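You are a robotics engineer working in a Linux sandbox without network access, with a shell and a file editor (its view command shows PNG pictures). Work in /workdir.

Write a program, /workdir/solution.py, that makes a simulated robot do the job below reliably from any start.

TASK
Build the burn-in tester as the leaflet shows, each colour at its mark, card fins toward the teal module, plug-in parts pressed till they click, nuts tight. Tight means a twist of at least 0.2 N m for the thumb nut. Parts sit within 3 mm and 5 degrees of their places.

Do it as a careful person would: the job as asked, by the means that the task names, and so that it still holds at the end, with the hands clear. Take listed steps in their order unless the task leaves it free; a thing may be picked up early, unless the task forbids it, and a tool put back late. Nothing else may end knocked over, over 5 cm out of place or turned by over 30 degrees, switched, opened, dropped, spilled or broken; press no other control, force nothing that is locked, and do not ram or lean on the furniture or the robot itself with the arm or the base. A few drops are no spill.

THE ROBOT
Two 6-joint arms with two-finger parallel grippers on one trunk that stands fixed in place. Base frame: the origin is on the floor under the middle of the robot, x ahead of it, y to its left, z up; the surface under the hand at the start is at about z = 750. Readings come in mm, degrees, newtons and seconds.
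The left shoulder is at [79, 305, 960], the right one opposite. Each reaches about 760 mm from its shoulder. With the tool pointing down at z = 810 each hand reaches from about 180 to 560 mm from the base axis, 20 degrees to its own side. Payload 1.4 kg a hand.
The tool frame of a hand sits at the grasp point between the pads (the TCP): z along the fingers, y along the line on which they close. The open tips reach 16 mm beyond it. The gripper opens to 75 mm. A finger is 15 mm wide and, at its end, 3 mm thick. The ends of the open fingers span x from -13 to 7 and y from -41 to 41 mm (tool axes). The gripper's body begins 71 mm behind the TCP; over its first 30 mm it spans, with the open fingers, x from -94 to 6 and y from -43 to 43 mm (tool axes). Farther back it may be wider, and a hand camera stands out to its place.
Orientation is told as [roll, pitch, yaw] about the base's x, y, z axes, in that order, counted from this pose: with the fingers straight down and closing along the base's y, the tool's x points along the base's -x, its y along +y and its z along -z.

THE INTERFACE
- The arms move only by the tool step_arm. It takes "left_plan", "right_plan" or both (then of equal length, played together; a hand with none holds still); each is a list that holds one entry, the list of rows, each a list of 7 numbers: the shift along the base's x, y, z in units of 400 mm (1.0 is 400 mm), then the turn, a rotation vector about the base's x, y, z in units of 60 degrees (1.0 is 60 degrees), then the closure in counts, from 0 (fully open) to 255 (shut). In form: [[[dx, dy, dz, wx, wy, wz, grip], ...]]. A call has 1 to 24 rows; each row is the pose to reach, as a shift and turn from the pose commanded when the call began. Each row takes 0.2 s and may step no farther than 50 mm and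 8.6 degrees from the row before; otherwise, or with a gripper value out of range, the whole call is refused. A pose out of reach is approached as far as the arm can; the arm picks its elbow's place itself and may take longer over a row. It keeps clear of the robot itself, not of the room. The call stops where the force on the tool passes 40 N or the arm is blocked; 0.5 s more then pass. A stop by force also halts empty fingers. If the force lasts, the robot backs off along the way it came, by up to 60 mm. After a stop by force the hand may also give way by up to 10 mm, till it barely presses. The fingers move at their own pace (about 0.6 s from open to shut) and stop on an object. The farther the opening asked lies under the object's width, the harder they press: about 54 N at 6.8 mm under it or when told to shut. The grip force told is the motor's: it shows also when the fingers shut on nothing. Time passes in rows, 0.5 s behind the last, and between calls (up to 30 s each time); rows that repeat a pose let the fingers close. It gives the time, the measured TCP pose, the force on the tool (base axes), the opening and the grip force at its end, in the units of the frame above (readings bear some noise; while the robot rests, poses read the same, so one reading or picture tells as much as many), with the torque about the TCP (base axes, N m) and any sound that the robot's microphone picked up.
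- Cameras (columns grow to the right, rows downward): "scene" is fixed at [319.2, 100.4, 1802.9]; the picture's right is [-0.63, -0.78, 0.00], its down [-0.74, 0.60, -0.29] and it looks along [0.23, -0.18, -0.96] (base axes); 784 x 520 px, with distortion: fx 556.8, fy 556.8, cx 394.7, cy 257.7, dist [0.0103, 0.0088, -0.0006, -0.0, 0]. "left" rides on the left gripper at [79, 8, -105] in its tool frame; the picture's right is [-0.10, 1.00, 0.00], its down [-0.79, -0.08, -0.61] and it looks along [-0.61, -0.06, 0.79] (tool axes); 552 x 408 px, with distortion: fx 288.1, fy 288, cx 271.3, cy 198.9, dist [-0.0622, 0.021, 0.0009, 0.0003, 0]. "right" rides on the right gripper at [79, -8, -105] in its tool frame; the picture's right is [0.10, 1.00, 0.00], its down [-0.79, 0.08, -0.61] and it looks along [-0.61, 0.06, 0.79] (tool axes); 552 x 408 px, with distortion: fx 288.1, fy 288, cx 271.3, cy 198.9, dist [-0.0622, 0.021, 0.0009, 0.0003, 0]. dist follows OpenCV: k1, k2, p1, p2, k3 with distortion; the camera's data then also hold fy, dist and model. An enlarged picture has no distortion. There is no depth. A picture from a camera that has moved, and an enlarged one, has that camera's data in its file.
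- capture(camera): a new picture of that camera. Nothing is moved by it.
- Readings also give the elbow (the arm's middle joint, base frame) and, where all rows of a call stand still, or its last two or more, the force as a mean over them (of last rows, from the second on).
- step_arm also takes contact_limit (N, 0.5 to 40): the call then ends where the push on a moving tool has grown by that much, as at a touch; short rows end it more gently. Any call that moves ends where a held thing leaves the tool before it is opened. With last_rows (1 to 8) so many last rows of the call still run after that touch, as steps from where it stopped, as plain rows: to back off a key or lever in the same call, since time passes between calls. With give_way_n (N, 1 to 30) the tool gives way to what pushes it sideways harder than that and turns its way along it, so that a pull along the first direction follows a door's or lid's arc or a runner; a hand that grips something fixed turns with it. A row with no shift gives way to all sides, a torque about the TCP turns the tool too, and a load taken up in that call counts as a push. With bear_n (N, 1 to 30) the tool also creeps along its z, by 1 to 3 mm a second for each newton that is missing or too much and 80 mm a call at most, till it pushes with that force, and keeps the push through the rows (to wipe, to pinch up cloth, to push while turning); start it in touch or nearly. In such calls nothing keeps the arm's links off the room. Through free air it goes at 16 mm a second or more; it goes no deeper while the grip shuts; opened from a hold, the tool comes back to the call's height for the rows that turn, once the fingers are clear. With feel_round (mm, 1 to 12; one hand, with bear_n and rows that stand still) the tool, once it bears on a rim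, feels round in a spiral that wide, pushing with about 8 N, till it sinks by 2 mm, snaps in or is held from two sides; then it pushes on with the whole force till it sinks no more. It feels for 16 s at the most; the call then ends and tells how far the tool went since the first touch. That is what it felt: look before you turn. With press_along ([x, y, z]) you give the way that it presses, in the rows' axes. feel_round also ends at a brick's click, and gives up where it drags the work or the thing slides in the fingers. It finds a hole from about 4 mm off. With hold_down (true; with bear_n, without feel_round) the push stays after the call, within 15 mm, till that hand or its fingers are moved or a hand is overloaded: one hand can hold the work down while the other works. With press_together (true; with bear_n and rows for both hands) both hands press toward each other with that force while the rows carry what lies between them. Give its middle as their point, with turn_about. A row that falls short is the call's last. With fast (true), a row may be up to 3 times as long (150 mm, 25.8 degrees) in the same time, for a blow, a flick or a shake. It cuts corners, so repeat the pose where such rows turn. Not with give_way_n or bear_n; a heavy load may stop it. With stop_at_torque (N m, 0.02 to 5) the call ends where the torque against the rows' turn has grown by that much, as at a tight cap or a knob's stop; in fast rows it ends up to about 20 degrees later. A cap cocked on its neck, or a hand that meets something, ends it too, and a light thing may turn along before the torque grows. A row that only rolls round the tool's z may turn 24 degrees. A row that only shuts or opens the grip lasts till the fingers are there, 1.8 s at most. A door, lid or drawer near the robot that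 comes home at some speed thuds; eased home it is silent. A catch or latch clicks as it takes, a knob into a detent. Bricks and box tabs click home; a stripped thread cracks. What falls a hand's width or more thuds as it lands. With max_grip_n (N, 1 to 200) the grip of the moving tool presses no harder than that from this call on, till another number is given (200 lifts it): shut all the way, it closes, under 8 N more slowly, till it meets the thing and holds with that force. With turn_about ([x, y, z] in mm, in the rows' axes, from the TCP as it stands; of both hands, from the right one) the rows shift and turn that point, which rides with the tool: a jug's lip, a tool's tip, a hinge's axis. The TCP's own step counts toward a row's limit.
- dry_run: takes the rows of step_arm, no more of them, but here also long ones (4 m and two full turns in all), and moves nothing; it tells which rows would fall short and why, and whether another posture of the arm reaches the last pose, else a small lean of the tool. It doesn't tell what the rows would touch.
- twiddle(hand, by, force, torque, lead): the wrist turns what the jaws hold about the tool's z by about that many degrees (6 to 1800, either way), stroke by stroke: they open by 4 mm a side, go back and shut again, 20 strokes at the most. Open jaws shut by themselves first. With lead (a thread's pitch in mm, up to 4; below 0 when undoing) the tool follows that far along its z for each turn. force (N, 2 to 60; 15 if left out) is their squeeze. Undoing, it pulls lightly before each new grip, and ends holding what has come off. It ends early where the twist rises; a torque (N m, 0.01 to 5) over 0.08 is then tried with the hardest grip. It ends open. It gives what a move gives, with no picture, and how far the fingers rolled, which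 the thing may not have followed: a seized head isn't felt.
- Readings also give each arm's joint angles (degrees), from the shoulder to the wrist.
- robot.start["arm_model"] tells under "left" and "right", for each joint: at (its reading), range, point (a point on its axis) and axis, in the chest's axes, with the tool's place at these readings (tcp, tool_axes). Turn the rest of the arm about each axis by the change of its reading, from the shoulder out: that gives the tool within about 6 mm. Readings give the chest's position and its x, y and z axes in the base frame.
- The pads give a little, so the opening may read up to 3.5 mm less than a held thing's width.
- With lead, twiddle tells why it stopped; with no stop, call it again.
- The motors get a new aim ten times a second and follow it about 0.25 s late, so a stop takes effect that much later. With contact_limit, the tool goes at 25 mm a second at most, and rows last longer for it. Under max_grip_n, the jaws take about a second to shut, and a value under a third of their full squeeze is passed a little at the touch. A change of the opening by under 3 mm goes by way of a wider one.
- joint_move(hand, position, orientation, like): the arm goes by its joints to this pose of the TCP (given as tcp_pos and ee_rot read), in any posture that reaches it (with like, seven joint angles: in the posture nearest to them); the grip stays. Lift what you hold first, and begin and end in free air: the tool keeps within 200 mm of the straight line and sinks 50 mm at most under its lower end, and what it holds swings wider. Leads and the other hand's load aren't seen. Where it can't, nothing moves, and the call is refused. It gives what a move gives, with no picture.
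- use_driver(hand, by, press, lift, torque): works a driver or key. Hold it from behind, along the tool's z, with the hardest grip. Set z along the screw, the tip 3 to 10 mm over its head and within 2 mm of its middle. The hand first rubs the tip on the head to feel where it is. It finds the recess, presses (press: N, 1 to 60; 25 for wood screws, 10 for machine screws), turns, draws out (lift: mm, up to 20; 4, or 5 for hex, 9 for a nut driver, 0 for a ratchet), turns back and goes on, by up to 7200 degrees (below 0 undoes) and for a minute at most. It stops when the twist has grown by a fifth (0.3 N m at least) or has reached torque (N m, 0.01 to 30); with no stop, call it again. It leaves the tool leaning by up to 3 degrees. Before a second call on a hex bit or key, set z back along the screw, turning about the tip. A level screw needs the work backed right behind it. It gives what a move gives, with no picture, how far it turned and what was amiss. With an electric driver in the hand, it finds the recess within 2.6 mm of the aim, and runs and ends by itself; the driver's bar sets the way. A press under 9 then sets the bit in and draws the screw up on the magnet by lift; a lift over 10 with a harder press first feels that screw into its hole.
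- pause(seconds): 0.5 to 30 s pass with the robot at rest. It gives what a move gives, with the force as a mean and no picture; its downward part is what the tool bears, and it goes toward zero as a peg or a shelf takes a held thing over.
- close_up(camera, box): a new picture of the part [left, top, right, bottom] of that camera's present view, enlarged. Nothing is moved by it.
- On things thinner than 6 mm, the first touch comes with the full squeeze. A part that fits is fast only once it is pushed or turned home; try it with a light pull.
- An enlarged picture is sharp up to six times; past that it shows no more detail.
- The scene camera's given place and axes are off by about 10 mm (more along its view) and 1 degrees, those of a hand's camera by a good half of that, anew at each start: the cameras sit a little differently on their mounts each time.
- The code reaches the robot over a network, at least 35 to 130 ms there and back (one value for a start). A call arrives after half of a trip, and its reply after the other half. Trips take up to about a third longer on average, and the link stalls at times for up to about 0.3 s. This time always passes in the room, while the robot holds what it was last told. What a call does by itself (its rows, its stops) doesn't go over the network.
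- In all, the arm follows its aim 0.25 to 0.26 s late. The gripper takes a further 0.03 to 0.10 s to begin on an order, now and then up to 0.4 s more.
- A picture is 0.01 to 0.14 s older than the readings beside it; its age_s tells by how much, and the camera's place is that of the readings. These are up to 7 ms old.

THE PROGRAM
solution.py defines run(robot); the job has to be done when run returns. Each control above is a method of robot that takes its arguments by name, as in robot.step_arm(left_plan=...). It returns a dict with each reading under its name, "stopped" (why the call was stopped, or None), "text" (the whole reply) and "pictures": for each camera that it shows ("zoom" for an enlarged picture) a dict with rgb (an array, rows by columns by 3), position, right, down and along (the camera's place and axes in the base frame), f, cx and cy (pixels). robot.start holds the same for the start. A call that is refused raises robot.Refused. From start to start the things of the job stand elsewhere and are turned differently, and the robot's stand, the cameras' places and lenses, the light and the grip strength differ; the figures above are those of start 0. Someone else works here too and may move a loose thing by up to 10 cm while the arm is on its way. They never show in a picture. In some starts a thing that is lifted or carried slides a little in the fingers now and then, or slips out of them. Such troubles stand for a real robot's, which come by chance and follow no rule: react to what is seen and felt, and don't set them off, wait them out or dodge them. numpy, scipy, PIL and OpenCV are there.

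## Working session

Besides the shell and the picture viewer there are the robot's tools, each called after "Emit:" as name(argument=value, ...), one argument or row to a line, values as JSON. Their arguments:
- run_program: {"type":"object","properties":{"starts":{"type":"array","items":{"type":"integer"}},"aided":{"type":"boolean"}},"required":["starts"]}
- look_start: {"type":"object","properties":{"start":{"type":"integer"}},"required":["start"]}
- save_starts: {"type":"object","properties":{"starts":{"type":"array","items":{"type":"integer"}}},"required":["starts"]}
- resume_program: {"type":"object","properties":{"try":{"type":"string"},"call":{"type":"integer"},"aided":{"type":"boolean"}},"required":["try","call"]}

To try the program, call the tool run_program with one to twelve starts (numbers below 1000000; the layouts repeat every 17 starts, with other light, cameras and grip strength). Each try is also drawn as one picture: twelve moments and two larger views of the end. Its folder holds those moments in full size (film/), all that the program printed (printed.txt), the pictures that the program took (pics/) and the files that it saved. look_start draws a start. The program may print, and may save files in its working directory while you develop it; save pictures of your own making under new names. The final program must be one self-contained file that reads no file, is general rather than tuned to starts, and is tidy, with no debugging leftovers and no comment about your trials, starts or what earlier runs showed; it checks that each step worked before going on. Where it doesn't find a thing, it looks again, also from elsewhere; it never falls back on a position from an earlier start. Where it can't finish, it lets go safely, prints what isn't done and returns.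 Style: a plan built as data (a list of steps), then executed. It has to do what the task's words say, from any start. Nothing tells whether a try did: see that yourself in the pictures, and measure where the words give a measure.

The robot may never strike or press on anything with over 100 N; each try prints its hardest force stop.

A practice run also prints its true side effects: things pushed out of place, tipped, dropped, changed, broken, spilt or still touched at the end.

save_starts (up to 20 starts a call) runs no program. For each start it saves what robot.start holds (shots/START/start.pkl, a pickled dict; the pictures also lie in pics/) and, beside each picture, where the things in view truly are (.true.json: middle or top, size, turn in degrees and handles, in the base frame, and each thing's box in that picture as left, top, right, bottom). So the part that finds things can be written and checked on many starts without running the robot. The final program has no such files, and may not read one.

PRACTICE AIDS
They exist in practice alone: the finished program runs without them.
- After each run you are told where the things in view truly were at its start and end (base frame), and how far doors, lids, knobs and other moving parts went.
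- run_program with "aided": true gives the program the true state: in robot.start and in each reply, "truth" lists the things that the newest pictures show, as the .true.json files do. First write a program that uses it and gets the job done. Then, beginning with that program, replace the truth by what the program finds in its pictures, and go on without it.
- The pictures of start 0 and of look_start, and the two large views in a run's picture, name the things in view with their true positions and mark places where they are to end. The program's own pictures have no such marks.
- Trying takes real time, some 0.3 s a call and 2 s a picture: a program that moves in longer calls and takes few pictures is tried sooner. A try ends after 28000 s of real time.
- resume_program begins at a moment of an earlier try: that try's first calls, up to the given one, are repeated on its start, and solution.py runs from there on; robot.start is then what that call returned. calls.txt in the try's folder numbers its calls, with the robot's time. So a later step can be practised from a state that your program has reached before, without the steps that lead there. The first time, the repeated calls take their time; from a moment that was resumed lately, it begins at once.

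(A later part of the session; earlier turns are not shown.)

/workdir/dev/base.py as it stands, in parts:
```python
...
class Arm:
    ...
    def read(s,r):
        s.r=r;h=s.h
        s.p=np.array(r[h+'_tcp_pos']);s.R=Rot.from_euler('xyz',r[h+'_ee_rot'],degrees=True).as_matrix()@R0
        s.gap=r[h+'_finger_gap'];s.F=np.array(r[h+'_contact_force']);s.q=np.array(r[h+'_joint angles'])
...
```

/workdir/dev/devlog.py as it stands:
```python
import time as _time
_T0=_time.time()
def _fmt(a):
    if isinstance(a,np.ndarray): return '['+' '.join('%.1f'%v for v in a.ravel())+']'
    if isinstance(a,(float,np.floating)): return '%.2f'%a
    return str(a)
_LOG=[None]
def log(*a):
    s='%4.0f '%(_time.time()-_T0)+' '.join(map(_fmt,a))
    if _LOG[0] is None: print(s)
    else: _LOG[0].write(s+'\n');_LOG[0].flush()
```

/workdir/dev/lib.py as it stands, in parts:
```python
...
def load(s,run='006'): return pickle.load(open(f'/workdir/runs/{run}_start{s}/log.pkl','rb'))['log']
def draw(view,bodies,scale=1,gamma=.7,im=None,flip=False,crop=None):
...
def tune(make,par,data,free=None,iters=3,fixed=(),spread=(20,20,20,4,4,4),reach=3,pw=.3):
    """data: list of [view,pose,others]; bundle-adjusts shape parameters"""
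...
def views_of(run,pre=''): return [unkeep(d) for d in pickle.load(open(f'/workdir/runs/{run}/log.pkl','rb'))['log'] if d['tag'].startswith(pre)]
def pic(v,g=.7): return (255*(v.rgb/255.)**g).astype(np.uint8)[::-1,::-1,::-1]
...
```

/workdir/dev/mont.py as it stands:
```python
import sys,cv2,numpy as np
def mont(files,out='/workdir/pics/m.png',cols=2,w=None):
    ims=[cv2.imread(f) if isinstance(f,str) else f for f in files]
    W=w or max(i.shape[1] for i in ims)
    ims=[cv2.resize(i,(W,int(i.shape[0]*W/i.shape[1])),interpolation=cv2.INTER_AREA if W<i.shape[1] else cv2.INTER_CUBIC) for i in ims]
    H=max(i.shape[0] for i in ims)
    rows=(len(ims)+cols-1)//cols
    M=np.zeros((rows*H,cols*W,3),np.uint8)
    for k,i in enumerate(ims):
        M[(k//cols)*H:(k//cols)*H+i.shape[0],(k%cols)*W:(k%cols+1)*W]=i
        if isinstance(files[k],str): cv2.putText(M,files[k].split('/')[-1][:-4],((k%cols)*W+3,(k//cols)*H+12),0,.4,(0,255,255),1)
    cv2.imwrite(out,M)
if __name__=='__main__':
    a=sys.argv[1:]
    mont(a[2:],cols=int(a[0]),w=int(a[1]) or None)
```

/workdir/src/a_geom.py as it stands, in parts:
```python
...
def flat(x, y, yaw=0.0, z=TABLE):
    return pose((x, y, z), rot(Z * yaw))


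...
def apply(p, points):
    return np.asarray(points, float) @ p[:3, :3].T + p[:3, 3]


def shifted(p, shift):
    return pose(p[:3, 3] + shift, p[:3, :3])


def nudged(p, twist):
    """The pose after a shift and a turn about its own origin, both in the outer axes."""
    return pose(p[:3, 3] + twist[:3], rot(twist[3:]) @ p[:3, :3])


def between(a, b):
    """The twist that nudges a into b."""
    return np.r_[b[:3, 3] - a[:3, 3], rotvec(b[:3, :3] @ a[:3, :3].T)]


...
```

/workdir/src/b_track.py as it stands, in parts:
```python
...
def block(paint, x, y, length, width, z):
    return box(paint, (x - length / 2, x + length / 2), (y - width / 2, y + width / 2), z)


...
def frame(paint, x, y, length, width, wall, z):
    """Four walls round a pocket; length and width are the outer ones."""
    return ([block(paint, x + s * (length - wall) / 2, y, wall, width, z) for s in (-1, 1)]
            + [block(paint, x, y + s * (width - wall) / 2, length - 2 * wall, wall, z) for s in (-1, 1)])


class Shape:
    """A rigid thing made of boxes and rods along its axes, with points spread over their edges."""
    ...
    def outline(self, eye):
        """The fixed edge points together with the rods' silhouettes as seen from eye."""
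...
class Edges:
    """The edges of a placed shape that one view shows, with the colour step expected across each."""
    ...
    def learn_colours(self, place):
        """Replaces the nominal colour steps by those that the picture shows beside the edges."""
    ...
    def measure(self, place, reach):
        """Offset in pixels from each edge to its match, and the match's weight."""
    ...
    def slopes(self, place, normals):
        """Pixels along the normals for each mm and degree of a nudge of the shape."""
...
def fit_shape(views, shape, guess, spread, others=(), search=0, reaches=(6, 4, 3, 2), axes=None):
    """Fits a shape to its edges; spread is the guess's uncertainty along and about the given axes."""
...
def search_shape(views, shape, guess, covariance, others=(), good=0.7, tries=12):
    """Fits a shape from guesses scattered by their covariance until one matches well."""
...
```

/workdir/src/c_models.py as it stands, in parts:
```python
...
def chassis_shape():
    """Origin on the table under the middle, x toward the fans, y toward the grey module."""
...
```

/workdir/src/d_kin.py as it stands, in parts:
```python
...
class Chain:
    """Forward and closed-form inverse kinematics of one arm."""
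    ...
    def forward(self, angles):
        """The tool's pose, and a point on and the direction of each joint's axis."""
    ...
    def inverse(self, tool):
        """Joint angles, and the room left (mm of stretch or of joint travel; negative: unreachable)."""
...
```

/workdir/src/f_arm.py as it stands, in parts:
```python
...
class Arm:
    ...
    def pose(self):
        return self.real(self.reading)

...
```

```bash
cd /workdir && cat runs/008_start0/log.txt; cat runs/008_start0/printed.txt | tail -5
```

```text
  24 right fingers 0.81 [-1.2 -0.9 0.9 -0.2 0.9 0.2]
  29 right chassis 0.90 566 [14.2 5.8 13.7 1.9 -1.7 -2.7] [38.5 32.5 34.3 4.3 5.3 4.5]
  37 right chassis 0.80 687 [1.7 1.7 0.4 0.2 -0.2 0.2] [3.4 5.1 3.0 1.0 0.8 0.4]
  51 right chassis 0.92 656 [4.0 -0.5 -0.8 0.2 -0.3 -0.1] [2.5 4.0 1.7 0.5 0.6 0.2]
  77 left fingers 0.90 [-6.8 0.3 1.8 0.3 0.6 0.1]
  81 left chassis 0.93 638 [8.2 0.4 14.7 -2.5 -1.4 3.3] [33.2 31.9 35.8 4.6 5.1 4.3]
  94 left chassis 0.82 661 [2.5 -1.7 1.2 -0.2 -0.3 -0.1] [3.2 3.6 2.9 0.8 0.8 0.4]
 105 left chassis 0.96 725 [4.9 1.8 -0.1 -0.4 -0.2 -0.1] [2.2 3.1 1.5 0.4 0.5 0.2]
 111 chassis [615.7 -52.2 0.0 0.0 0.0 -0.2]
 111 left tilt 40.00
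 131 left chassis 0.90 465 [2.2 -0.4 -0.5 0.1 -0.2 0.3] [1.7 1.7 1.2 0.2 0.2 0.2]
 131 right tilt 30.00
 141 right chassis 0.87 491 [2.0 -0.0 0.0 -0.1 -0.2 -0.2] [1.3 1.6 1.3 0.2 0.2 0.2]
 150 at post [-0.6 -0.2 0.4 -0.3 -0.0 -0.3]
 150 at post [0.5 -1.1 0.7 0.1 -0.1 0.1]
 153 gaps 10.40 10.40
 165 pulled True [-11.4 0.4 -1.5 0.5 2.1 0.0] [7.5 -2.2 -0.8]
 165 pulled True [-12.7 -3.6 -1.3 -0.7 2.7 -1.1] [5.1 0.7 0.4]
 176 left chassis 0.88 468 [14.4 1.4 2.1 -0.0 0.2 0.7] [8.2 8.3 1.8 0.2 0.2 2.0]
 183 right chassis 0.84 495 [0.0 0.4 1.7 -0.0 0.1 -0.3] [2.5 2.3 1.6 0.2 0.2 0.3]
 183 chassis [11.9 3.2 0.0 0.0 0.0 0.5]
 204 ['retaining bar', 'fan cartridge', 'fan cartridge', 'plug-in relay', 'plug-in relay', 'power module', 'network module', 'red computer card', 'yellow computer card', 'green computer card', 'white computer card', 'orange computer card', 'purple blade fuse', 'orange blade fuse', 'orange blade fuse', 'purple blade fuse']
 247 skip ycard 80 25
 400 skip slot 0 0
 421 push from [1.9 0.8 0.4 0.3 -0.4 0.2]
 425 pushed [40.0 -12.0 1.5 -0.2 0.3 -0.4] [-9.9 -0.4 1.8] None
```

View /workdir/runs/008_start0/film.png

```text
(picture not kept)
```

```bash
cd /workdir/dev
cat > v2.py <<'E'
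from lib import *
V=views_of('008_start0');print([v.tag for v in V])
mont([pic(v,.6) for v in V[:9]],cols=3);mont([pic(v,.7) for v in V[9:]],out='../pics/a.png',cols=4,w=480)
E
python3 v2.py
```

```text
['card', 'card', 'card', 'card', 'ycard', 'gcard', 'fan', 'fan', 'fan', 'fuse', 'fuse', 'fuse', 'teal', 'teal', 'relay', 'relay', 'bar', 'bar', 'nut', 'stud', 'slot']
```

View /workdir/pics/m.png

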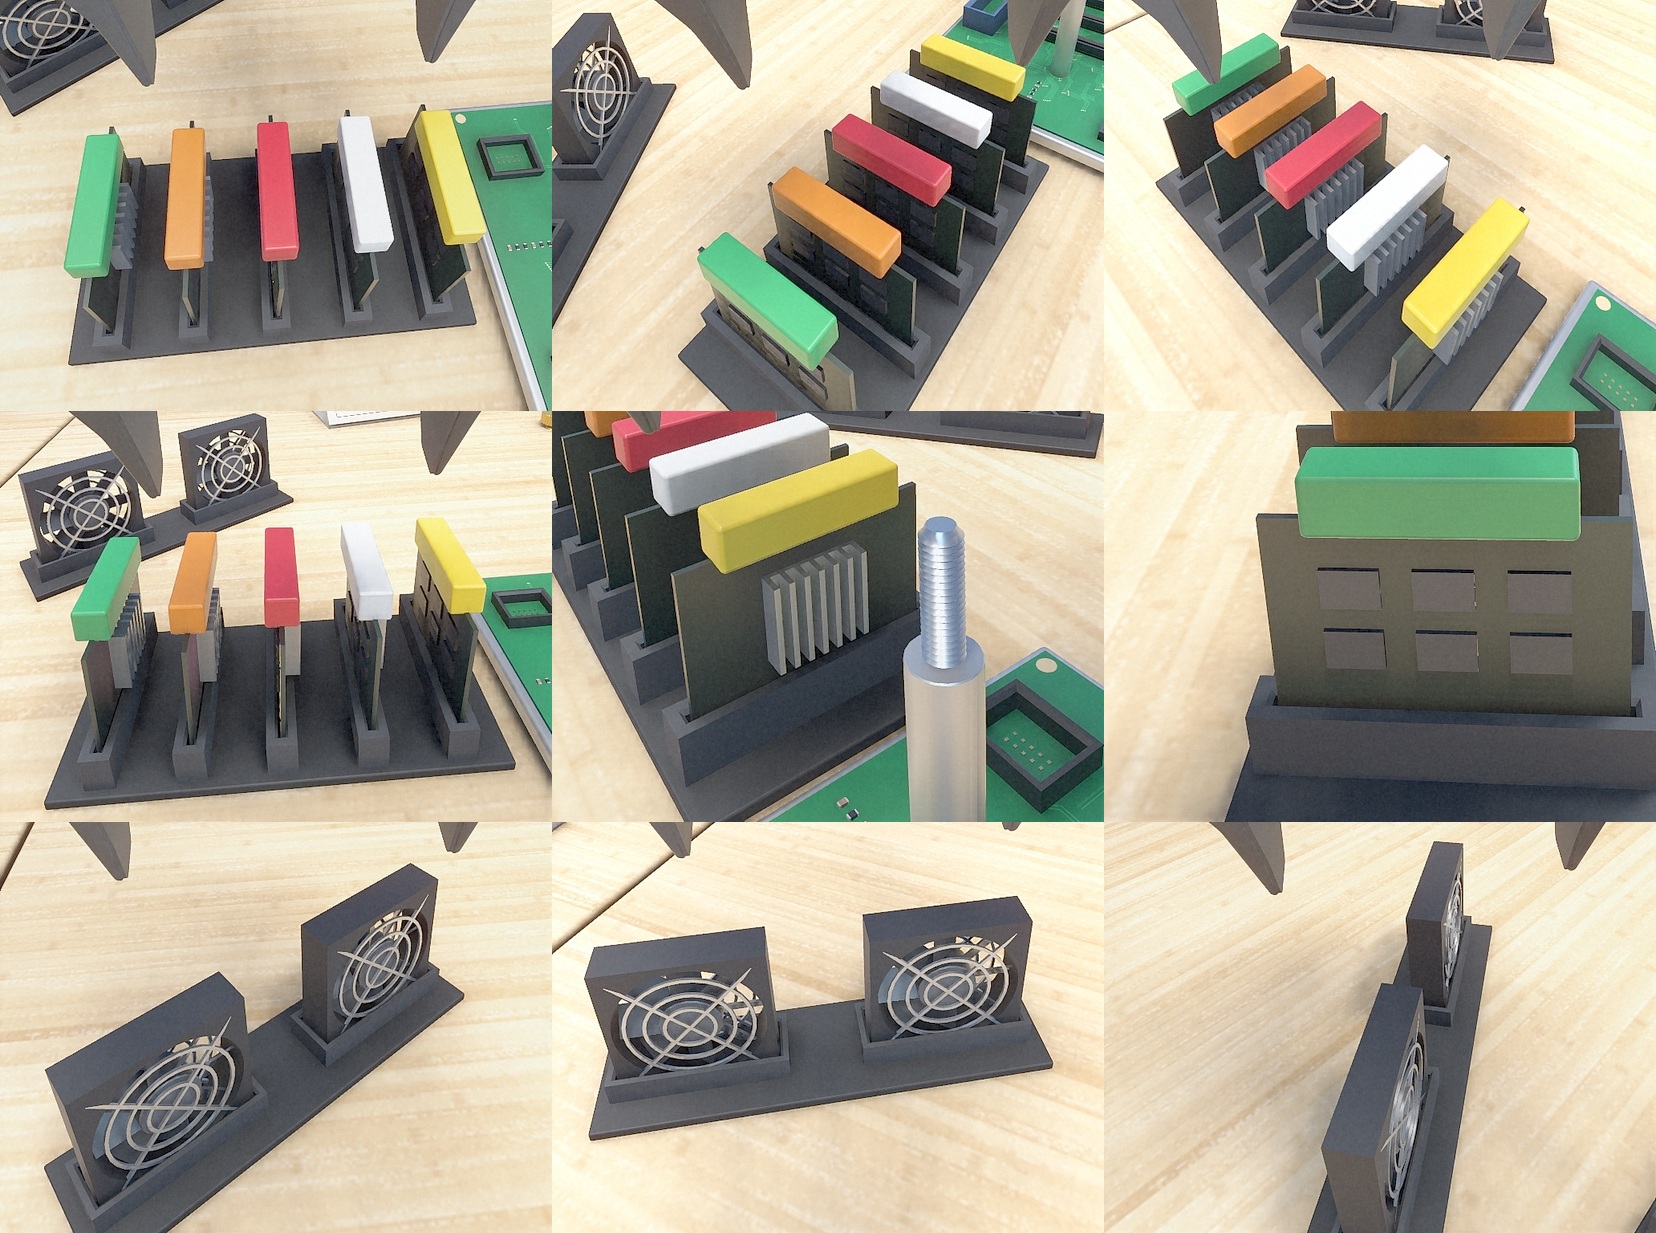

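View /workdir/pics/a.png

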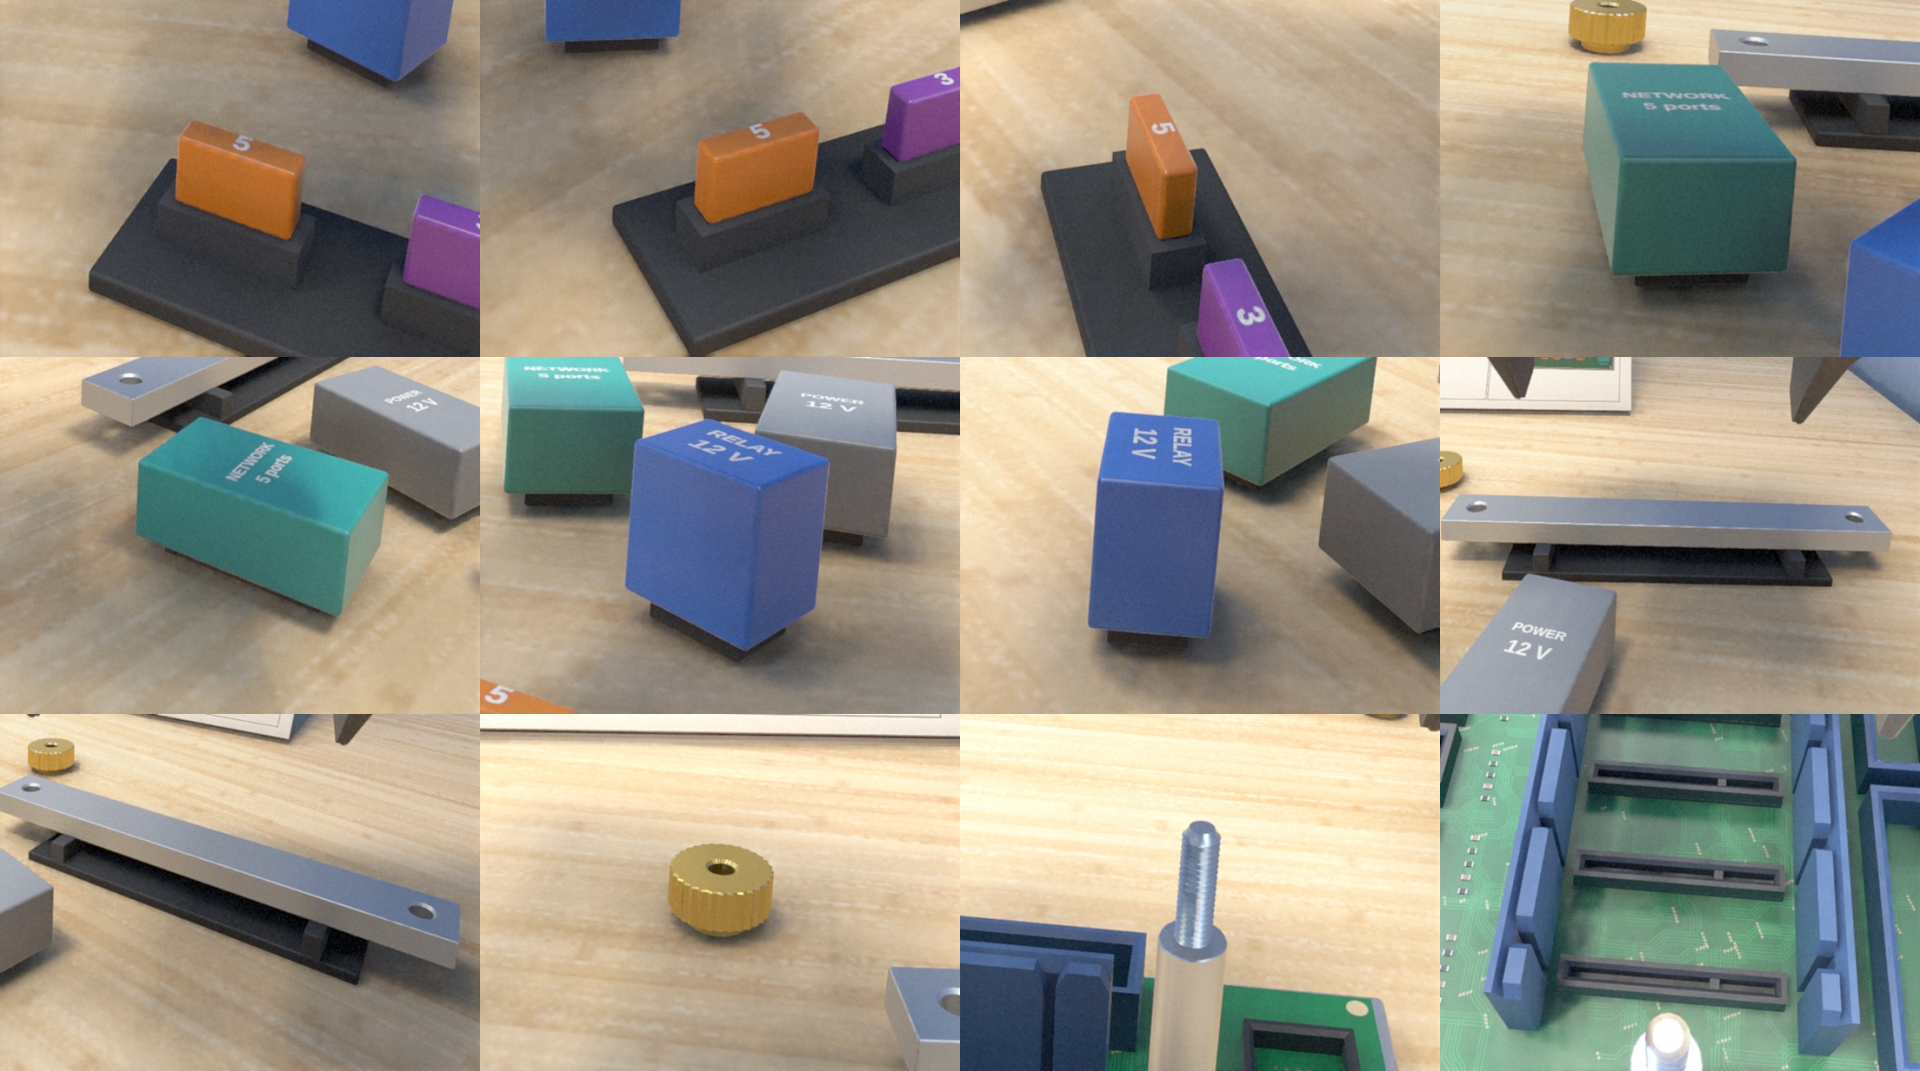

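```bash
cd /workdir/dev && cat > fitparts.py <<'E'
from lib import *
V=views_of('008_start0');TH=V[0].d['things']
def tp(w,k=0): return shifted([p for n,p in TH if w in n][k],(-6,-2,0))
def G(p): return type('G',(),p)
def cov(*s): return np.diag(np.square(s,dtype=float))
ims=[]
def job(make,par,vs,guess,sp,others=(),fixed=(),show=(0,),rounds=3):
    S=make(par);data=[]
    for v in vs:
        for g in guess:
            oth=others(g) if callable(others) else others
            f=search_shape([v],S,g,cov(*sp),oth,good=.75,tries=5)
            if f.share>.35 and f.count>25: data.append([v,f.pose,oth,np.array(sp)*2])
            print('  %.2f'%f.share,end='')
    print()
    for r in range(rounds): par=tune(make,par,data,fixed=fixed,iters=2,reach=(6,4,3)[r]) if r==rounds-1 else quiet_tune(make,par,data,fixed,(6,4,3)[r])
    print('z',[round(d[1][2,3],1) for d in data])
    for k in show: ims.append(draw(data[k][0],[(make(par),data[k][1])],flip=True))
    return par,data
import io,contextlib
def quiet_tune(make,par,data,fixed,reach):
    with contextlib.redirect_stdout(io.StringIO()): return tune(make,par,data,fixed=fixed,iters=3,reach=reach)
def rack(p):
    g=G(p);S=[block('black',0,0,g.l,g.w,(0,g.h))]
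    for k in range(5): S+=frame('black',0,32*(k-2),g.sl,g.sw,g.wall,(g.h,g.sh))
    return Shape(S,2.013)
def card(paint):
    def make(p):
        g=G(p);return Shape([block(paint,0,0,g.hl,g.hw,(g.h0,g.h1)),block('card',0,0,g.l,1.6,(6,g.top)),box('grey',(g.f0,g.f1),(-g.fw,-.8),(g.z0,g.z1))],1.513)
    return make
def holder(p):
    g=G(p);S=[block('black',0,0,g.l,g.w,(0,g.h))]
    for k in(-1,1): S+=frame('black',0,48*k,g.sl,g.sw,g.wall,(g.h,g.sh))+[block('black',0,48*k,g.fl,g.fw,(4,g.fh))]
    return Shape(S,2.013)
def strip(p):
    g=G(p);S=[block('black',0,0,g.l,180,(0,g.h))]
    for k,c in enumerate(('orange','purple','orange','orange','purple')): S+=[block('black',0,72-36*k,g.sl,g.sw,(g.h,g.sh)),block(c,0,72-36*k,g.fl,g.fw,(g.sh,g.fh))]
    return Shape(S,1.013)
def plug(paint):
    def make(p):
        g=G(p);return Shape([block(paint,0,0,g.l,g.w,(g.z,g.h)),block('black',0,0,g.sl,g.sw,(0,g.z))],1.213)
    return make
def bar(p):
    g=G(p);return Shape([block('steel',0,0,g.l,g.w,(12,g.h)),block('black',g.x,0,36,130,(0,g.bh))]+[block('black',g.x,s*g.ry,g.rl,g.rw,(g.bh,12)) for s in(-1,1)]+[rod('hole',2,(0,s*g.y,0),g.r,(g.h,g.h+.05)) for s in(-1,1)],1.513)
def nut(p):
    g=G(p);return Shape([rod('brass',2,(0,0,0),g.r,(g.z,g.h)),rod('brass',2,(0,0,0),g.c,(0,g.z)),rod('hole',2,(0,0,0),g.o,(g.h,g.h+.05))],1.013)
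sel=lambda *t:[v for v in V if v.tag in t]
low=lambda p:pose((*p[:2,3],750),p[:3,:3])
sp=(3,3,1.,.3,.3,1.)
if __name__=='__main__':
    cp=dict(hl=50,hw=10,h0=52,h1=64,l=66,top=55,f0=-14,f1=14,fw=8,z0=22,z1=46)
    cols=('green','orange','red','white','yellow');cards=[(card(c)(cp),shifted(tp(c+' computer'),(0,1.5,0))) for c in cols]
    rp,rd=job(rack,dict(l=80,w=170,h=4,sl=73,sw=9,wall=3,sh=20),sel('card'),[low(shifted(tp('red'),(0,1.5,0)))],sp,cards,show=(3,))
    R=(rack(rp),rd[0][1]);print(between(flat(0,0),R[1]))
    cp,cd=job(card('yellow'),cp,sel('card','ycard'),[cards[4][1]],(3,3,1,2,.3,1),cards[:4]+[R],fixed=('h1','l'),show=(4,));print([between(R[1],d[1]) for d in cd])
    fp=tp('fan',0);fp[:3,3]=(fp[:3,3]+tp('fan',1)[:3,3])/2
    job(holder,dict(l=36,w=180,h=4,sl=22,sw=67,wall=3,sh=16,fl=15,fw=60,fh=64),sel('fan'),[low(fp)],sp,show=(1,))
    job(strip,dict(l=30,h=4,sl=8.2,sw=22,sh=11,fl=5,fw=19,fh=23),sel('fuse'),[low(tp('orange blade',1))],sp,show=(1,))
    job(plug('teal'),dict(l=52,w=30,z=6,h=26,sl=40,sw=20),sel('teal'),[tp('network')],sp)
    job(plug('blue'),dict(l=21,w=28,z=6,h=33.5,sl=14,sw=20),sel('relay'),[tp('relay')],sp)
    job(bar,dict(l=22,w=180,h=21,x=0,bh=4,ry=50,rl=28,rw=6,y=79,r=3.8),sel('bar'),[low(tp('bar'))],sp)
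    job(nut,dict(r=11,z=4,h=14,c=7,o=3),sel('nut'),[flat(736,-213)],(5,5,1,.3,.3,.01),fixed=('r',))
    mont(ims,cols=4,w=480)
E
time python3 fitparts.py
```

```text
  0.85  0.84  0.86  0.93
rms [0.52 0.64 0.7  0.49]
{'l': 79.86, 'w': 170.57, 'h': 3.39, 'sl': 73.43, 'sw': 9.04, 'wall': 3.0, 'sh': 19.43}
z [np.float64(751.6), np.float64(751.6), np.float64(751.2), np.float64(741.5)]
[462.92 168.48   1.56   0.35  -0.58  -0.58]
  0.70  0.81  0.76  0.79  0.48
rms [0.33 0.37 0.36 0.52 0.37]
{'hl': 47.57, 'hw': 11.76, 'h0': 53.23, 'h1': 64, 'l': 66, 'top': 53.63, 'f0': -14.22, 'f1': 12.38, 'fw': 7.9, 'z0': 23.93, 'z1': 45.12}
z [np.float64(747.5), np.float64(749.2), np.float64(748.6), np.float64(749.3), np.float64(755.5)]
[array([  2.33, -60.  ,  -4.1 ,   2.19,   0.2 ,   0.25]), array([  2.4 , -59.41,  -2.34,   3.08,   0.41,   0.12]), array([  1.74, -56.87,  -2.92,   3.01,   0.15,  -0.02]), array([  0.37, -56.9 ,  -2.24,   4.9 ,   3.15,  -1.16]), array([  8.38, -46.15,   3.92,   6.38,  -1.95,  -3.6 ])]
  0.71  0.76  0.75
rms [0.36 0.32 0.47]
{'l': 42.15, 'w': 175.71, 'h': 3.03, 'sl': 21.41, 'sw': 67.68, 'wall': 2.4, 'sh': 14.11, 'fl': 15.07, 'fw': 60.14, 'fh': 64.49}
z [np.float64(744.0), np.float64(745.6), np.float64(746.4)]
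  0.82  0.85  0.85
rms [0.41 0.39 0.36]
{'l': 29.72, 'h': 3.51, 'sl': 8.68, 'sw': 23.36, 'sh': 11.16, 'fl': 5.11, 'fw': 18.72, 'fh': 23.03}
z [np.float64(746.1), np.float64(746.6), np.float64(746.1)]
  0.68  0.76
rms [0.43 0.39]
{'l': 52.46, 'w': 30.2, 'z': 5.7, 'h': 25.26, 'sl': 42.11, 'sw': 18.94}
z [np.float64(746.1), np.float64(744.8)]
  0.59  0.84
rms [0.53 0.43]
{'l': 20.9, 'w': 27.89, 'z': 5.18, 'h': 33.17, 'sl': 14.23, 'sw': 20.56}
z [np.float64(745.1), np.float64(744.5)]
  0.90  0.92
rms [0.22 0.25]
{'l': 22.03, 'w': 179.77, 'h': 20.39, 'x': 0.44, 'bh': 3.08, 'ry': 50.84, 'rl': 33.12, 'rw': 6.73, 'y': 78.8, 'r': 3.39}
z [np.float64(747.7), np.float64(747.8)]
  0.70
rms [0.59]
{'r': 11, 'z': 4.38, 'h': 14.89, 'c': 5.94, 'o': 2.7}
z [np.float64(760.9)]
real	0m12.955s
user	0m14.948s
sys	0m0.227s
```

View /workdir/pics/m.png

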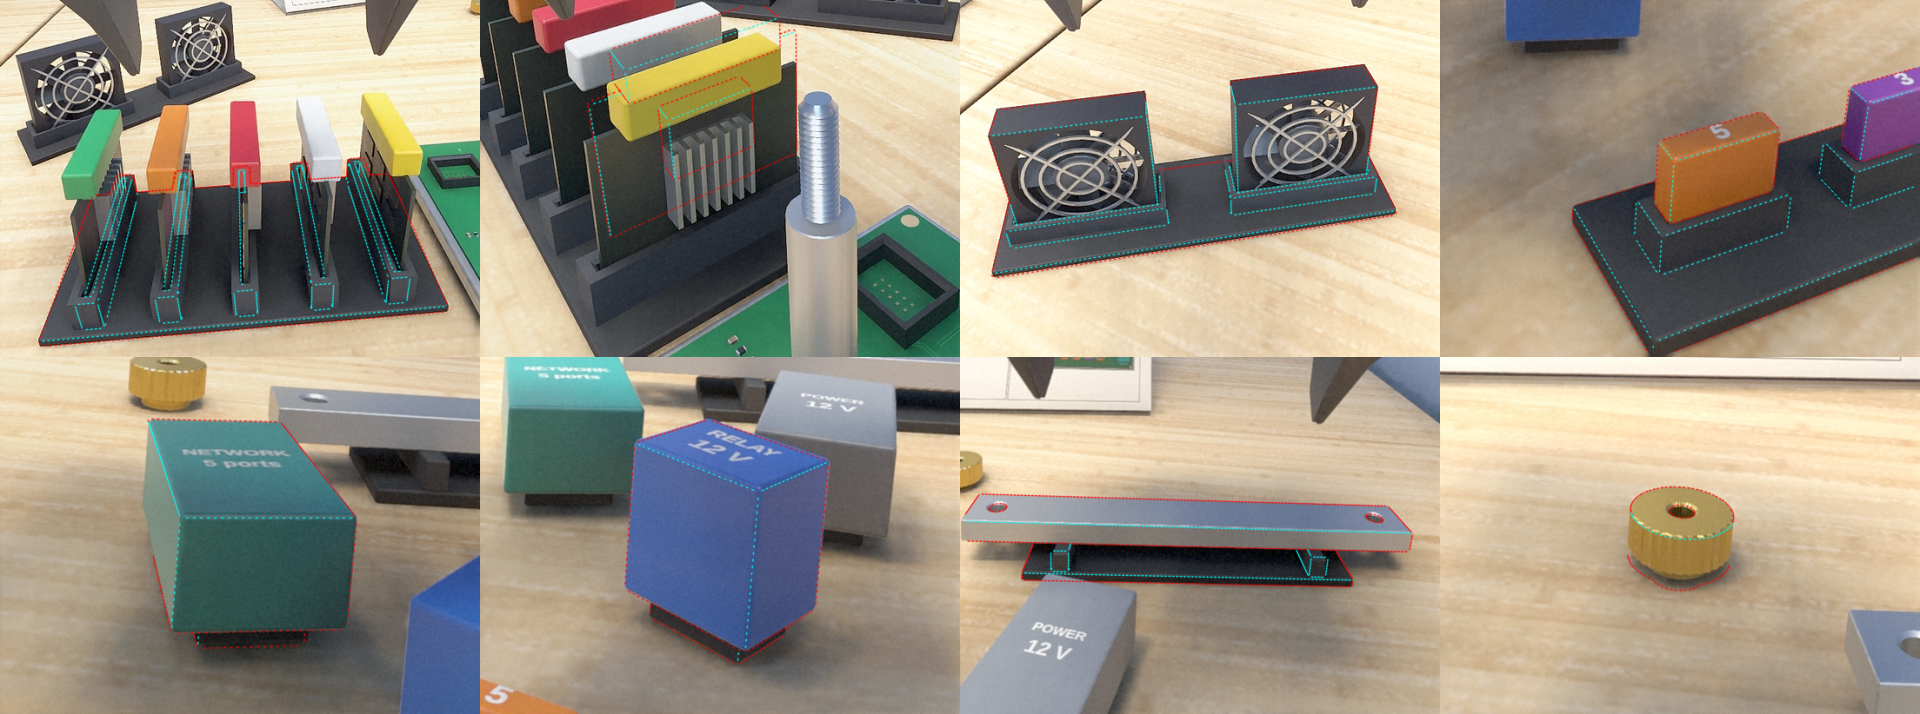

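```bash
cd /workdir/dev && cat > t2.py <<'E'
from fitparts import *
C=chassis_shape();B=flat(431.9,-49,.5)
R=rack({'l': 80, 'w': 170.5, 'h': 3.4, 'sl': 73.4, 'sw': 9., 'wall': 3.0, 'sh': 19.4})
cp=dict(hl=47.6,hw=11.8,h0=53.2,h1=64,l=66,top=53.6,f0=-14,f1=12.4,fw=7.9,z0=24,z1=45)
cols=('green','orange','red','white','yellow');cards=[(card(c)(cp),shifted(tp(c+' computer'),(0,1.5,0))) for c in cols]
g=low(shifted(tp('red'),(0,1.5,0)))
for v in sel('card','ycard'):
    f=search_shape([v],R,g,cov(6,6,6,1.5,1.5,1.5),cards,good=.8);print('rack %.2f'%f.share,between(flat(0,0),f.pose),between(pose(),v.d['tool']@pose((0,0,0),DOWN)),v.f)
for v in sel('card','ycard','stud','slot'):
    f=search_shape([v],C,B,cov(6,6,6,1.5,1.5,1.5),cards,good=.8);print(v.tag,'chassis %.2f'%f.share,f.count,between(B,f.pose))
E
python3 t2.py; sed -n 40,60p ../runs/008_start0/calls.txt | cut -c1-200; cat ../runs/008_start0/pics/020*.json
```

```text
rack 0.87 [462.59 167.55   4.54  -1.25   2.88  -0.84] [476.85 163.89 887.63  -0.71  -0.39  -0.22] 528.0
rack 0.86 [463.24 170.49   1.79  -0.81  -1.18  -0.53] [454.34 184.32 883.95  -6.14 -13.58 -49.2 ] 520.3
rack 0.87 [462.86 168.47   0.56   2.14  -2.54  -0.28] [461.38 149.38 881.95   6.58 -13.76  49.2 ] 529.7
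rack 0.93 [469.93 173.49  -8.69   0.2   -3.23  -0.56] [426.25 163.32 878.57  -0.2  -30.35   0.79] 524.2
rack 0.72 [463.56 180.61  -6.04   0.61   0.19  -0.48] [459.59  75.33 856.71  18.09 -31.36  57.44] 756.8
card chassis 0.99 252 [-2.36  1.68  0.5  -0.4   0.9  -0.79]
card chassis 0.93 183 [ 0.81 -1.51 -1.38 -0.73 -0.3  -0.07]
card chassis 0.80 132 [-3.12  2.6   0.38  1.67  1.91 -0.09]
card chassis 0.91 177 [-1.88  1.24  3.34 -1.82  0.51 -0.65]
ycard chassis 0.71 125 [-2.61  1.43 -1.34  0.47  0.13 -0.32]
stud chassis 0.73 133 [0.6  0.22 0.19 0.07 0.04 0.09]
slot chassis 0.60 311 [-2.21  0.4   0.59 -0.21  0.17  0.06]
40 66.5 s capture
41 70.2 s step_arm
42 70.3 s close_up
43 73.0 s step_arm
44 73.0 s close_up
45 77.3 s step_arm
46 77.4 s close_up
47 80.0 s step_arm
48 80.1 s close_up
49 83.6 s step_arm
50 83.7 s close_up
51 89.1 s step_arm
52 90.5 s step_arm
53 90.6 s close_up
54 94.2 s step_arm
55 94.3 s close_up
56 96.4 s step_arm
57 96.5 s close_up
58 99.7 s step_arm
59 99.8 s close_up
60 103.0 s step_arm
{"position": [357.3, 110.5, 987.9], "right": [0.6506, 0.7594, -0.002], "down": [0.5524, -0.4715, 0.6874], "along": [0.5211, -0.4484, -0.7262], "f": 470.6, "cx": 266.3, "cy": 226.1, "age_s": 0.041}
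```

```bash
cd /workdir/dev && cat >> lib.py <<'E'
def tune2(make,par,data,fixed=(),reaches=(10,8,6,5,4,3,3,2),pw=.15,cap=1.5):
    """data: [view,pose,others,spread,anchor]; priors stay anchored"""
    par=dict(par);names=[k for k in par if k not in fixed]
    for reach in reaches:
        S=make(par);alts=[make({**par,k:par[k]+1e-3}) for k in names]
        H=np.eye(len(names))*pw;g=np.zeros(len(names));rs=[];back=[]
        for d in data:
            v,p,oth,sp,anchor=d;e=Edges(v,S,p,oth,limit=9000)
            if e.count<8: continue
            if reach<5: e.learn_colours(p)
            px,n,off,w=e.measure(p,reach);Jp=e.slopes(p,n)
            eye=apply(inv(p),v.pose[:3,3]);base=S.outline(eye)[0];cols=[]
            for a in alts:
                o=a.outline(eye)[0]
                cols.append((((o-base)[e.index]@p[:3,:3].T)*Jp[:,:3]).sum(1)/1e-3 if len(o)==len(base) else np.zeros(e.count))
            Jq=np.array(cols).T;w=w/(1+(off/(reach/2.5))**2);rs.append(np.sqrt((w*off**2).sum()/w.sum()));w=w/(1+w.sum()/100)
            P=np.diag(1/np.maximum(sp,1e-3)**2);A=Jp.T@(Jp*w[:,None])+P;B=Jq.T@(Jp*w[:,None]);b=Jp.T@(w*off)-P@between(anchor,p)
            H+=Jq.T@(Jq*w[:,None])-B@np.linalg.solve(A,B.T);g+=Jq.T@(w*off)-B@np.linalg.solve(A,b);back.append((d,A,B,b))
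        x=np.clip(np.linalg.solve(H,g),-cap,cap)
        for k,dx in zip(names,x): par[k]+=float(dx)
        for d,A,B,b in back: d[1]=nudged(d[1],np.linalg.solve(A,b-B.T@x))
    print('rms',np.round(rs,2));print({k:round(v,2) for k,v in par.items()})
    return par
E
python3 - <<'E'
s=open('fitparts.py').read()
a=s.index("            f=search_shape");b=s.index("    print('z'")
s=s[:a]+"""            f=fit_shape([v],S,g,sp,oth,search=30,reaches=(12,9,6,4,3))
            data.append([v,f.pose,oth,np.array(sp),g])
    par=tune2(make,par,data,fixed=fixed,reaches=(12,10,10,8,8,6,6,5,4,3,3,2,2))
"""+s[b:]
s=s.replace("print('z',[round(d[1][2,3],1) for d in data])","print(np.array([between(d[4],d[1]) for d in data]).T[[2,3,4]].round(1).tolist())")
s=s.replace("sp=(3,3,1.,.3,.3,1.)","sp=(3,3,.5,.1,.1,1.)").replace("(3,3,1,2,.3,1)","(3,3,.5,2,.1,1)").replace("(5,5,1,.3,.3,.01),fixed=('r',)","(5,5,.3,.1,.1,.01),fixed=('h',)").replace("fixed=('h1','l')","fixed=()").replace("r=11,z=4,h=14,c=7","r=10.3,z=4,h=14,c=6")
s=s.replace("hl=50,hw=10,h0=52,h1=64,l=66,top=55","hl=48,hw=11,h0=52,h1=64,l=66,top=54")
open('fitparts.py','w').write(s)
E
python3 fitparts.py
```

```text
rms [0.52 0.5  0.64 0.52]
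{'l': 80.34, 'w': 173.28, 'h': 2.96, 'sl': 72.44, 'sw': 4.28, 'wall': 0.68, 'sh': 18.75}
[[0.9, -0.1, -0.3, -0.6], [-0.0, 0.0, 0.0, 0.0], [0.0, -0.0, -0.0, -0.0]]
[463.56 167.41   0.92  -0.02   0.02  -0.62]
rms [0.41 0.42 0.31 0.31 0.34]
{'hl': 47.13, 'hw': 11.57, 'h0': 48.98, 'h1': 60.01, 'l': 65.4, 'top': 49.52, 'f0': -12.56, 'f1': 12.8, 'fw': 6.99, 'z0': 16.64, 'z1': 39.69}
[[-0.4, -0.1, 0.1, -0.2, 0.6], [3.7, 1.0, 3.2, 3.2, 3.4], [-0.0, -0.0, -0.0, -0.0, 0.0]]
[array([  0.57, -57.32,   2.68,   3.71,  -0.04,  -0.01]), array([  1.46, -60.23,   2.99,   1.05,  -0.07,   0.44]), array([ -0.03, -56.6 ,   3.22,   3.2 ,  -0.04,   0.08]), array([  0.66, -57.91,   2.87,   3.18,  -0.04,   0.26]), array([ -0.94, -57.86,   3.67,   3.43,  -0.03,  -0.26])]
rms [0.37 0.43 0.28]
{'l': 45.44, 'w': 178.28, 'h': -2.32, 'sl': 25.18, 'sw': 63.03, 'wall': 2.86, 'sh': 12.33, 'fl': 15.0, 'fw': 60.19, 'fh': 60.31}
[[-0.5, 0.5, -0.1], [0.1, 0.1, 0.0], [0.0, 0.1, -0.1]]
rms [0.54 0.49 0.48]
{'l': 29.83, 'h': 2.5, 'sl': 8.68, 'sw': 22.08, 'sh': 10.45, 'fl': 5.15, 'fw': 18.58, 'fh': 21.97}
[[-0.9, -1.3, -2.1], [-0.2, -0.1, -0.1], [0.0, -0.0, 0.1]]
rms [0.38 0.39]
{'l': 50.37, 'w': 28.9, 'z': 4.92, 'h': 24.04, 'sl': 42.04, 'sw': 18.91}
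[[-0.1, -0.4], [-0.0, -0.0], [-0.0, -0.1]]
rms [0.44 0.44]
{'l': 19.98, 'w': 26.46, 'z': 4.8, 'h': 31.55, 'sl': 13.6, 'sw': 19.39}
[[-0.3, -0.2], [0.0, 0.0], [-0.0, -0.0]]
rms [0.44 0.47]
{'l': 22.15, 'w': 177.44, 'h': 20.11, 'x': 0.28, 'bh': 0.48, 'ry': 49.72, 'rl': 28.6, 'rw': 6.42, 'y': 77.6, 'r': 3.37}
[[-0.2, 0.1], [-0.0, -0.0], [-0.0, 0.0]]
rms [0.61]
{'r': 12.33, 'z': 3.97, 'h': 14, 'c': 10.35, 'o': 3.08}
[[-0.0], [-0.0], [-0.0]]
```

View /workdir/pics/m.png

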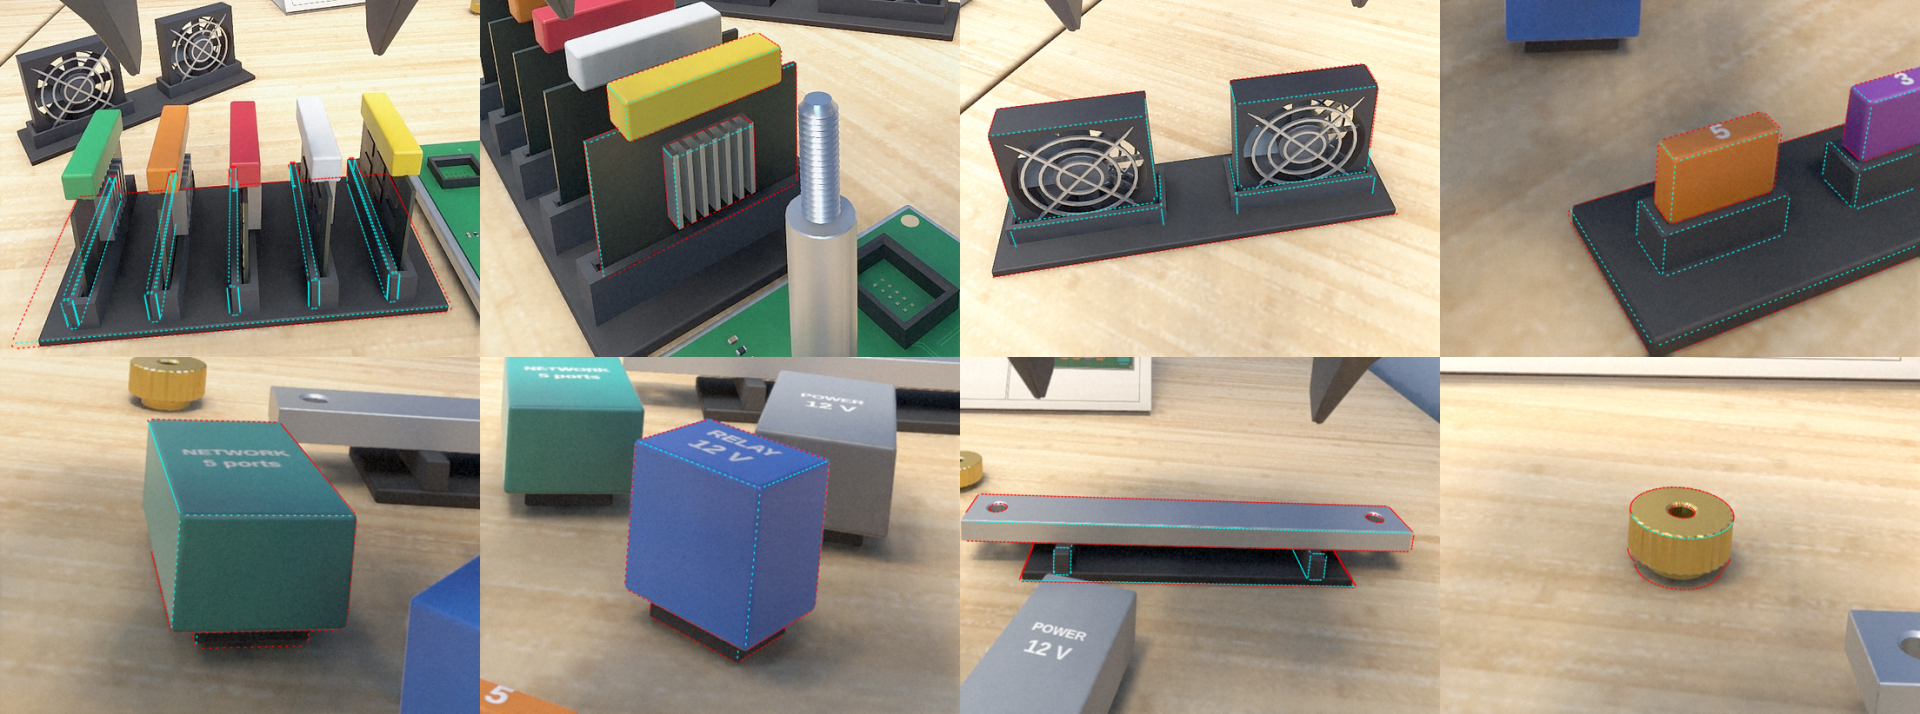

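```bash
cd /workdir/dev && cat > cal3.py <<'E'
from lib import *
from scipy.optimize import least_squares
out=pickle.load(open('cal1.pkl','rb'))
FM={(0,'right'):[-1.32,-0.98,1.06],(0,'left'):[-6.79,0.63,1.94],(8,'right'):[0.25,1.45,0.97],(8,'left'):[-6.33,3.47,6.47],(11,'right'):[-12.21,-1.18,3.85],(11,'left'):[11.64,-4.14,-15.71]}
def grav(ch,q):
    T,P,A=ch.forward(q)
    coms=[(P[1]+P[2])/2,(P[2]+P[3])/2,P[3],apply(T,[-44,0,-100])];m=[1.2,1.0,.4,.9];first=[1,2,3,5]
    return np.array([sum(mm*9.81e-3*np.cross(c-P[j],-Z)@A[j] for c,mm,f in zip(coms,m,first) if j<=f) for j in range(6)])
for (s,h),d in out.items():
    ch=Chain(d['model'],np.array([0,0,960.]));rows=d['rows']
    for r in rows: r['q']=ch.inverse(r['T'])[0];r['g']=grav(ch,r['q'])
    def res(x,mode):
        B=nudged(d['B'],np.r_[x[0],x[1],x[2],0,0,x[3]]);M=nudged(np.eye(4),x[4:10]);o=[]
        for r in rows:
            dq=x[10:16]+(mode>1)*x[16:22]*r['g']
            T=ch.forward(r['q']+dq)[0]@inv(ch.forward(r['q'])[0])@r['T']
            c=inv(r['fit'])@r['cam'];c[:3,3]*=1+(mode>0)*x[22]/100;true=B@c
            tt=true@inv(r['cam'])@r['T']@inv(M)
            o.append(between(T,tt)*[1,1,1,4,4,4])
        return np.r_[np.ravel(o),x[:4]/[30,30,30,3],x[4:10]/[20,20,20,2,2,2],x[10:16]/10,x[16:22]/3,x[22]/10]
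    for mode in(1,2):
        o=least_squares(res,np.zeros(23),args=(mode,));e=o.fun[:6*len(rows)].reshape(-1,6)/[1,1,1,4,4,4]
        print(s,h,mode,'rms',e.std(0),'scale %.2f'%o.x[22],'B',o.x[:3]+d['B'][:3,3],'M',o.x[4:10],'+F',o.x[4:7]+FM[s,h],'dq',o.x[10:16],*(['g',o.x[16:22]] if mode>1 else []))
E
python3 cal3.py
```

```text
0 right 1 rms [0.48 0.93 0.76 0.08 0.08 0.12] scale 0.47 B [615.78 -53.02 756.89] M [ 0.81  1.6  -2.59  0.3  -0.78 -0.14] +F [-0.51  0.62 -1.53] dq [ 0.16  0.06 -0.39  2.79  0.97 -2.28]
0 right 2 rms [0.48 0.94 0.71 0.08 0.07 0.12] scale 0.30 B [613.59 -53.98 761.43] M [ 1.04  1.31 -2.14  0.33 -0.84 -0.12] +F [-0.28  0.33 -1.08] dq [ 0.18 -1.24  1.67  3.15  0.96 -2.27] g [ 0.    0.07 -0.43  0.71  0.15 -0.  ]
0 left 1 rms [0.62 0.86 0.58 0.08 0.06 0.13] scale 0.65 B [612.1  -51.36 758.67] M [ 5.63 -1.02 -3.71 -0.4  -0.23  0.1 ] +F [-1.16 -0.39 -1.77] dq [ 0.49 -0.32  0.12  2.67  1.01 -2.58]
0 left 2 rms [0.61 0.86 0.48 0.08 0.06 0.13] scale 0.78 B [611.95 -51.25 758.11] M [ 6.44 -0.89 -3.22 -0.41 -0.26  0.13] +F [-0.35 -0.26 -1.28] dq [ 0.5  -0.66  4.49  2.23  1.01 -2.54] g [-0.    0.03 -0.9   0.98 -0.05 -0.  ]
8 right 1 rms [0.47 1.12 0.99 0.14 0.09 0.17] scale 0.50 B [570.75 -99.72 751.63] M [-0.5  -0.27 -2.92 -0.38 -0.2  -0.04] +F [-0.25  1.18 -1.95] dq [-0.7  -0.07  0.72  0.17 -1.46 -1.69]
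8 right 2 rms [0.39 1.12 0.88 0.13 0.09 0.17] scale 0.24 B [ 568.15 -100.59  760.59] M [-0.65 -0.27 -4.29 -0.35 -0.07 -0.06] +F [-0.4   1.18 -3.32] dq [-0.69 -1.61  3.43  0.95 -1.49 -1.65] g [-0.    0.08 -0.63  0.56 -0.69 -0.01]
8 left 1 rms [0.79 0.94 1.16 0.1  0.09 0.17] scale 0.04 B [576.95 -96.72 746.69] M [ 5.62 -3.68 -7.01 -0.64 -0.3  -0.06] +F [-0.71 -0.21 -0.54] dq [-0.48  1.07  0.37 -0.87  0.78 -0.31]
8 left 2 rms [0.78 0.9  1.01 0.08 0.1  0.16] scale -0.40 B [573.9  -94.52 753.07] M [ 6.15 -2.87 -4.1  -0.75 -0.54 -0.03] +F [-0.18  0.6   2.37] dq [-0.39 -1.44  4.08 -0.53  0.75 -0.16] g [-0.    0.13 -0.75  1.74  0.76 -0.  ]
11 right 1 rms [0.46 0.99 0.52 0.08 0.08 0.13] scale 1.08 B [ 563.03 -104.17  755.78] M [12.24  1.81 -7.57 -0.12 -0.07  0.1 ] +F [ 0.03  0.63 -3.72] dq [ 0.24 -0.24  0.27  2.77  2.01 -0.15]
11 right 2 rms [0.45 0.98 0.48 0.07 0.08 0.13] scale 0.95 B [ 561.57 -104.71  760.15] M [12.18  1.7  -7.87 -0.09 -0.06  0.1 ] +F [-0.03  0.52 -4.02] dq [ 0.24 -1.1   1.4   3.24  1.98 -0.14] g [-0.    0.05 -0.28  0.4  -0.13  0.  ]
11 left 1 rms [1.3  1.1  1.77 0.25 0.22 0.14] scale -0.70 B [ 579.89 -108.82  755.8 ] M [-11.99   1.44  14.5   -0.05  -0.19  -0.58] +F [-0.35 -2.7  -1.21] dq [ 1.27 -1.4   2.51 -4.75  0.75  4.4 ]
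11 left 2 rms [1.26 1.07 1.74 0.2  0.19 0.14] scale -0.24 B [ 583.21 -111.04  745.93] M [-9.94  2.09 19.42 -0.11 -0.46 -0.55] +F [ 1.7  -2.05  3.71] dq [ 1.25 -0.14  6.2  -6.02  0.63  4.4 ] g [ 0.   -0.04 -0.9   2.42  0.72 -0.  ]
```

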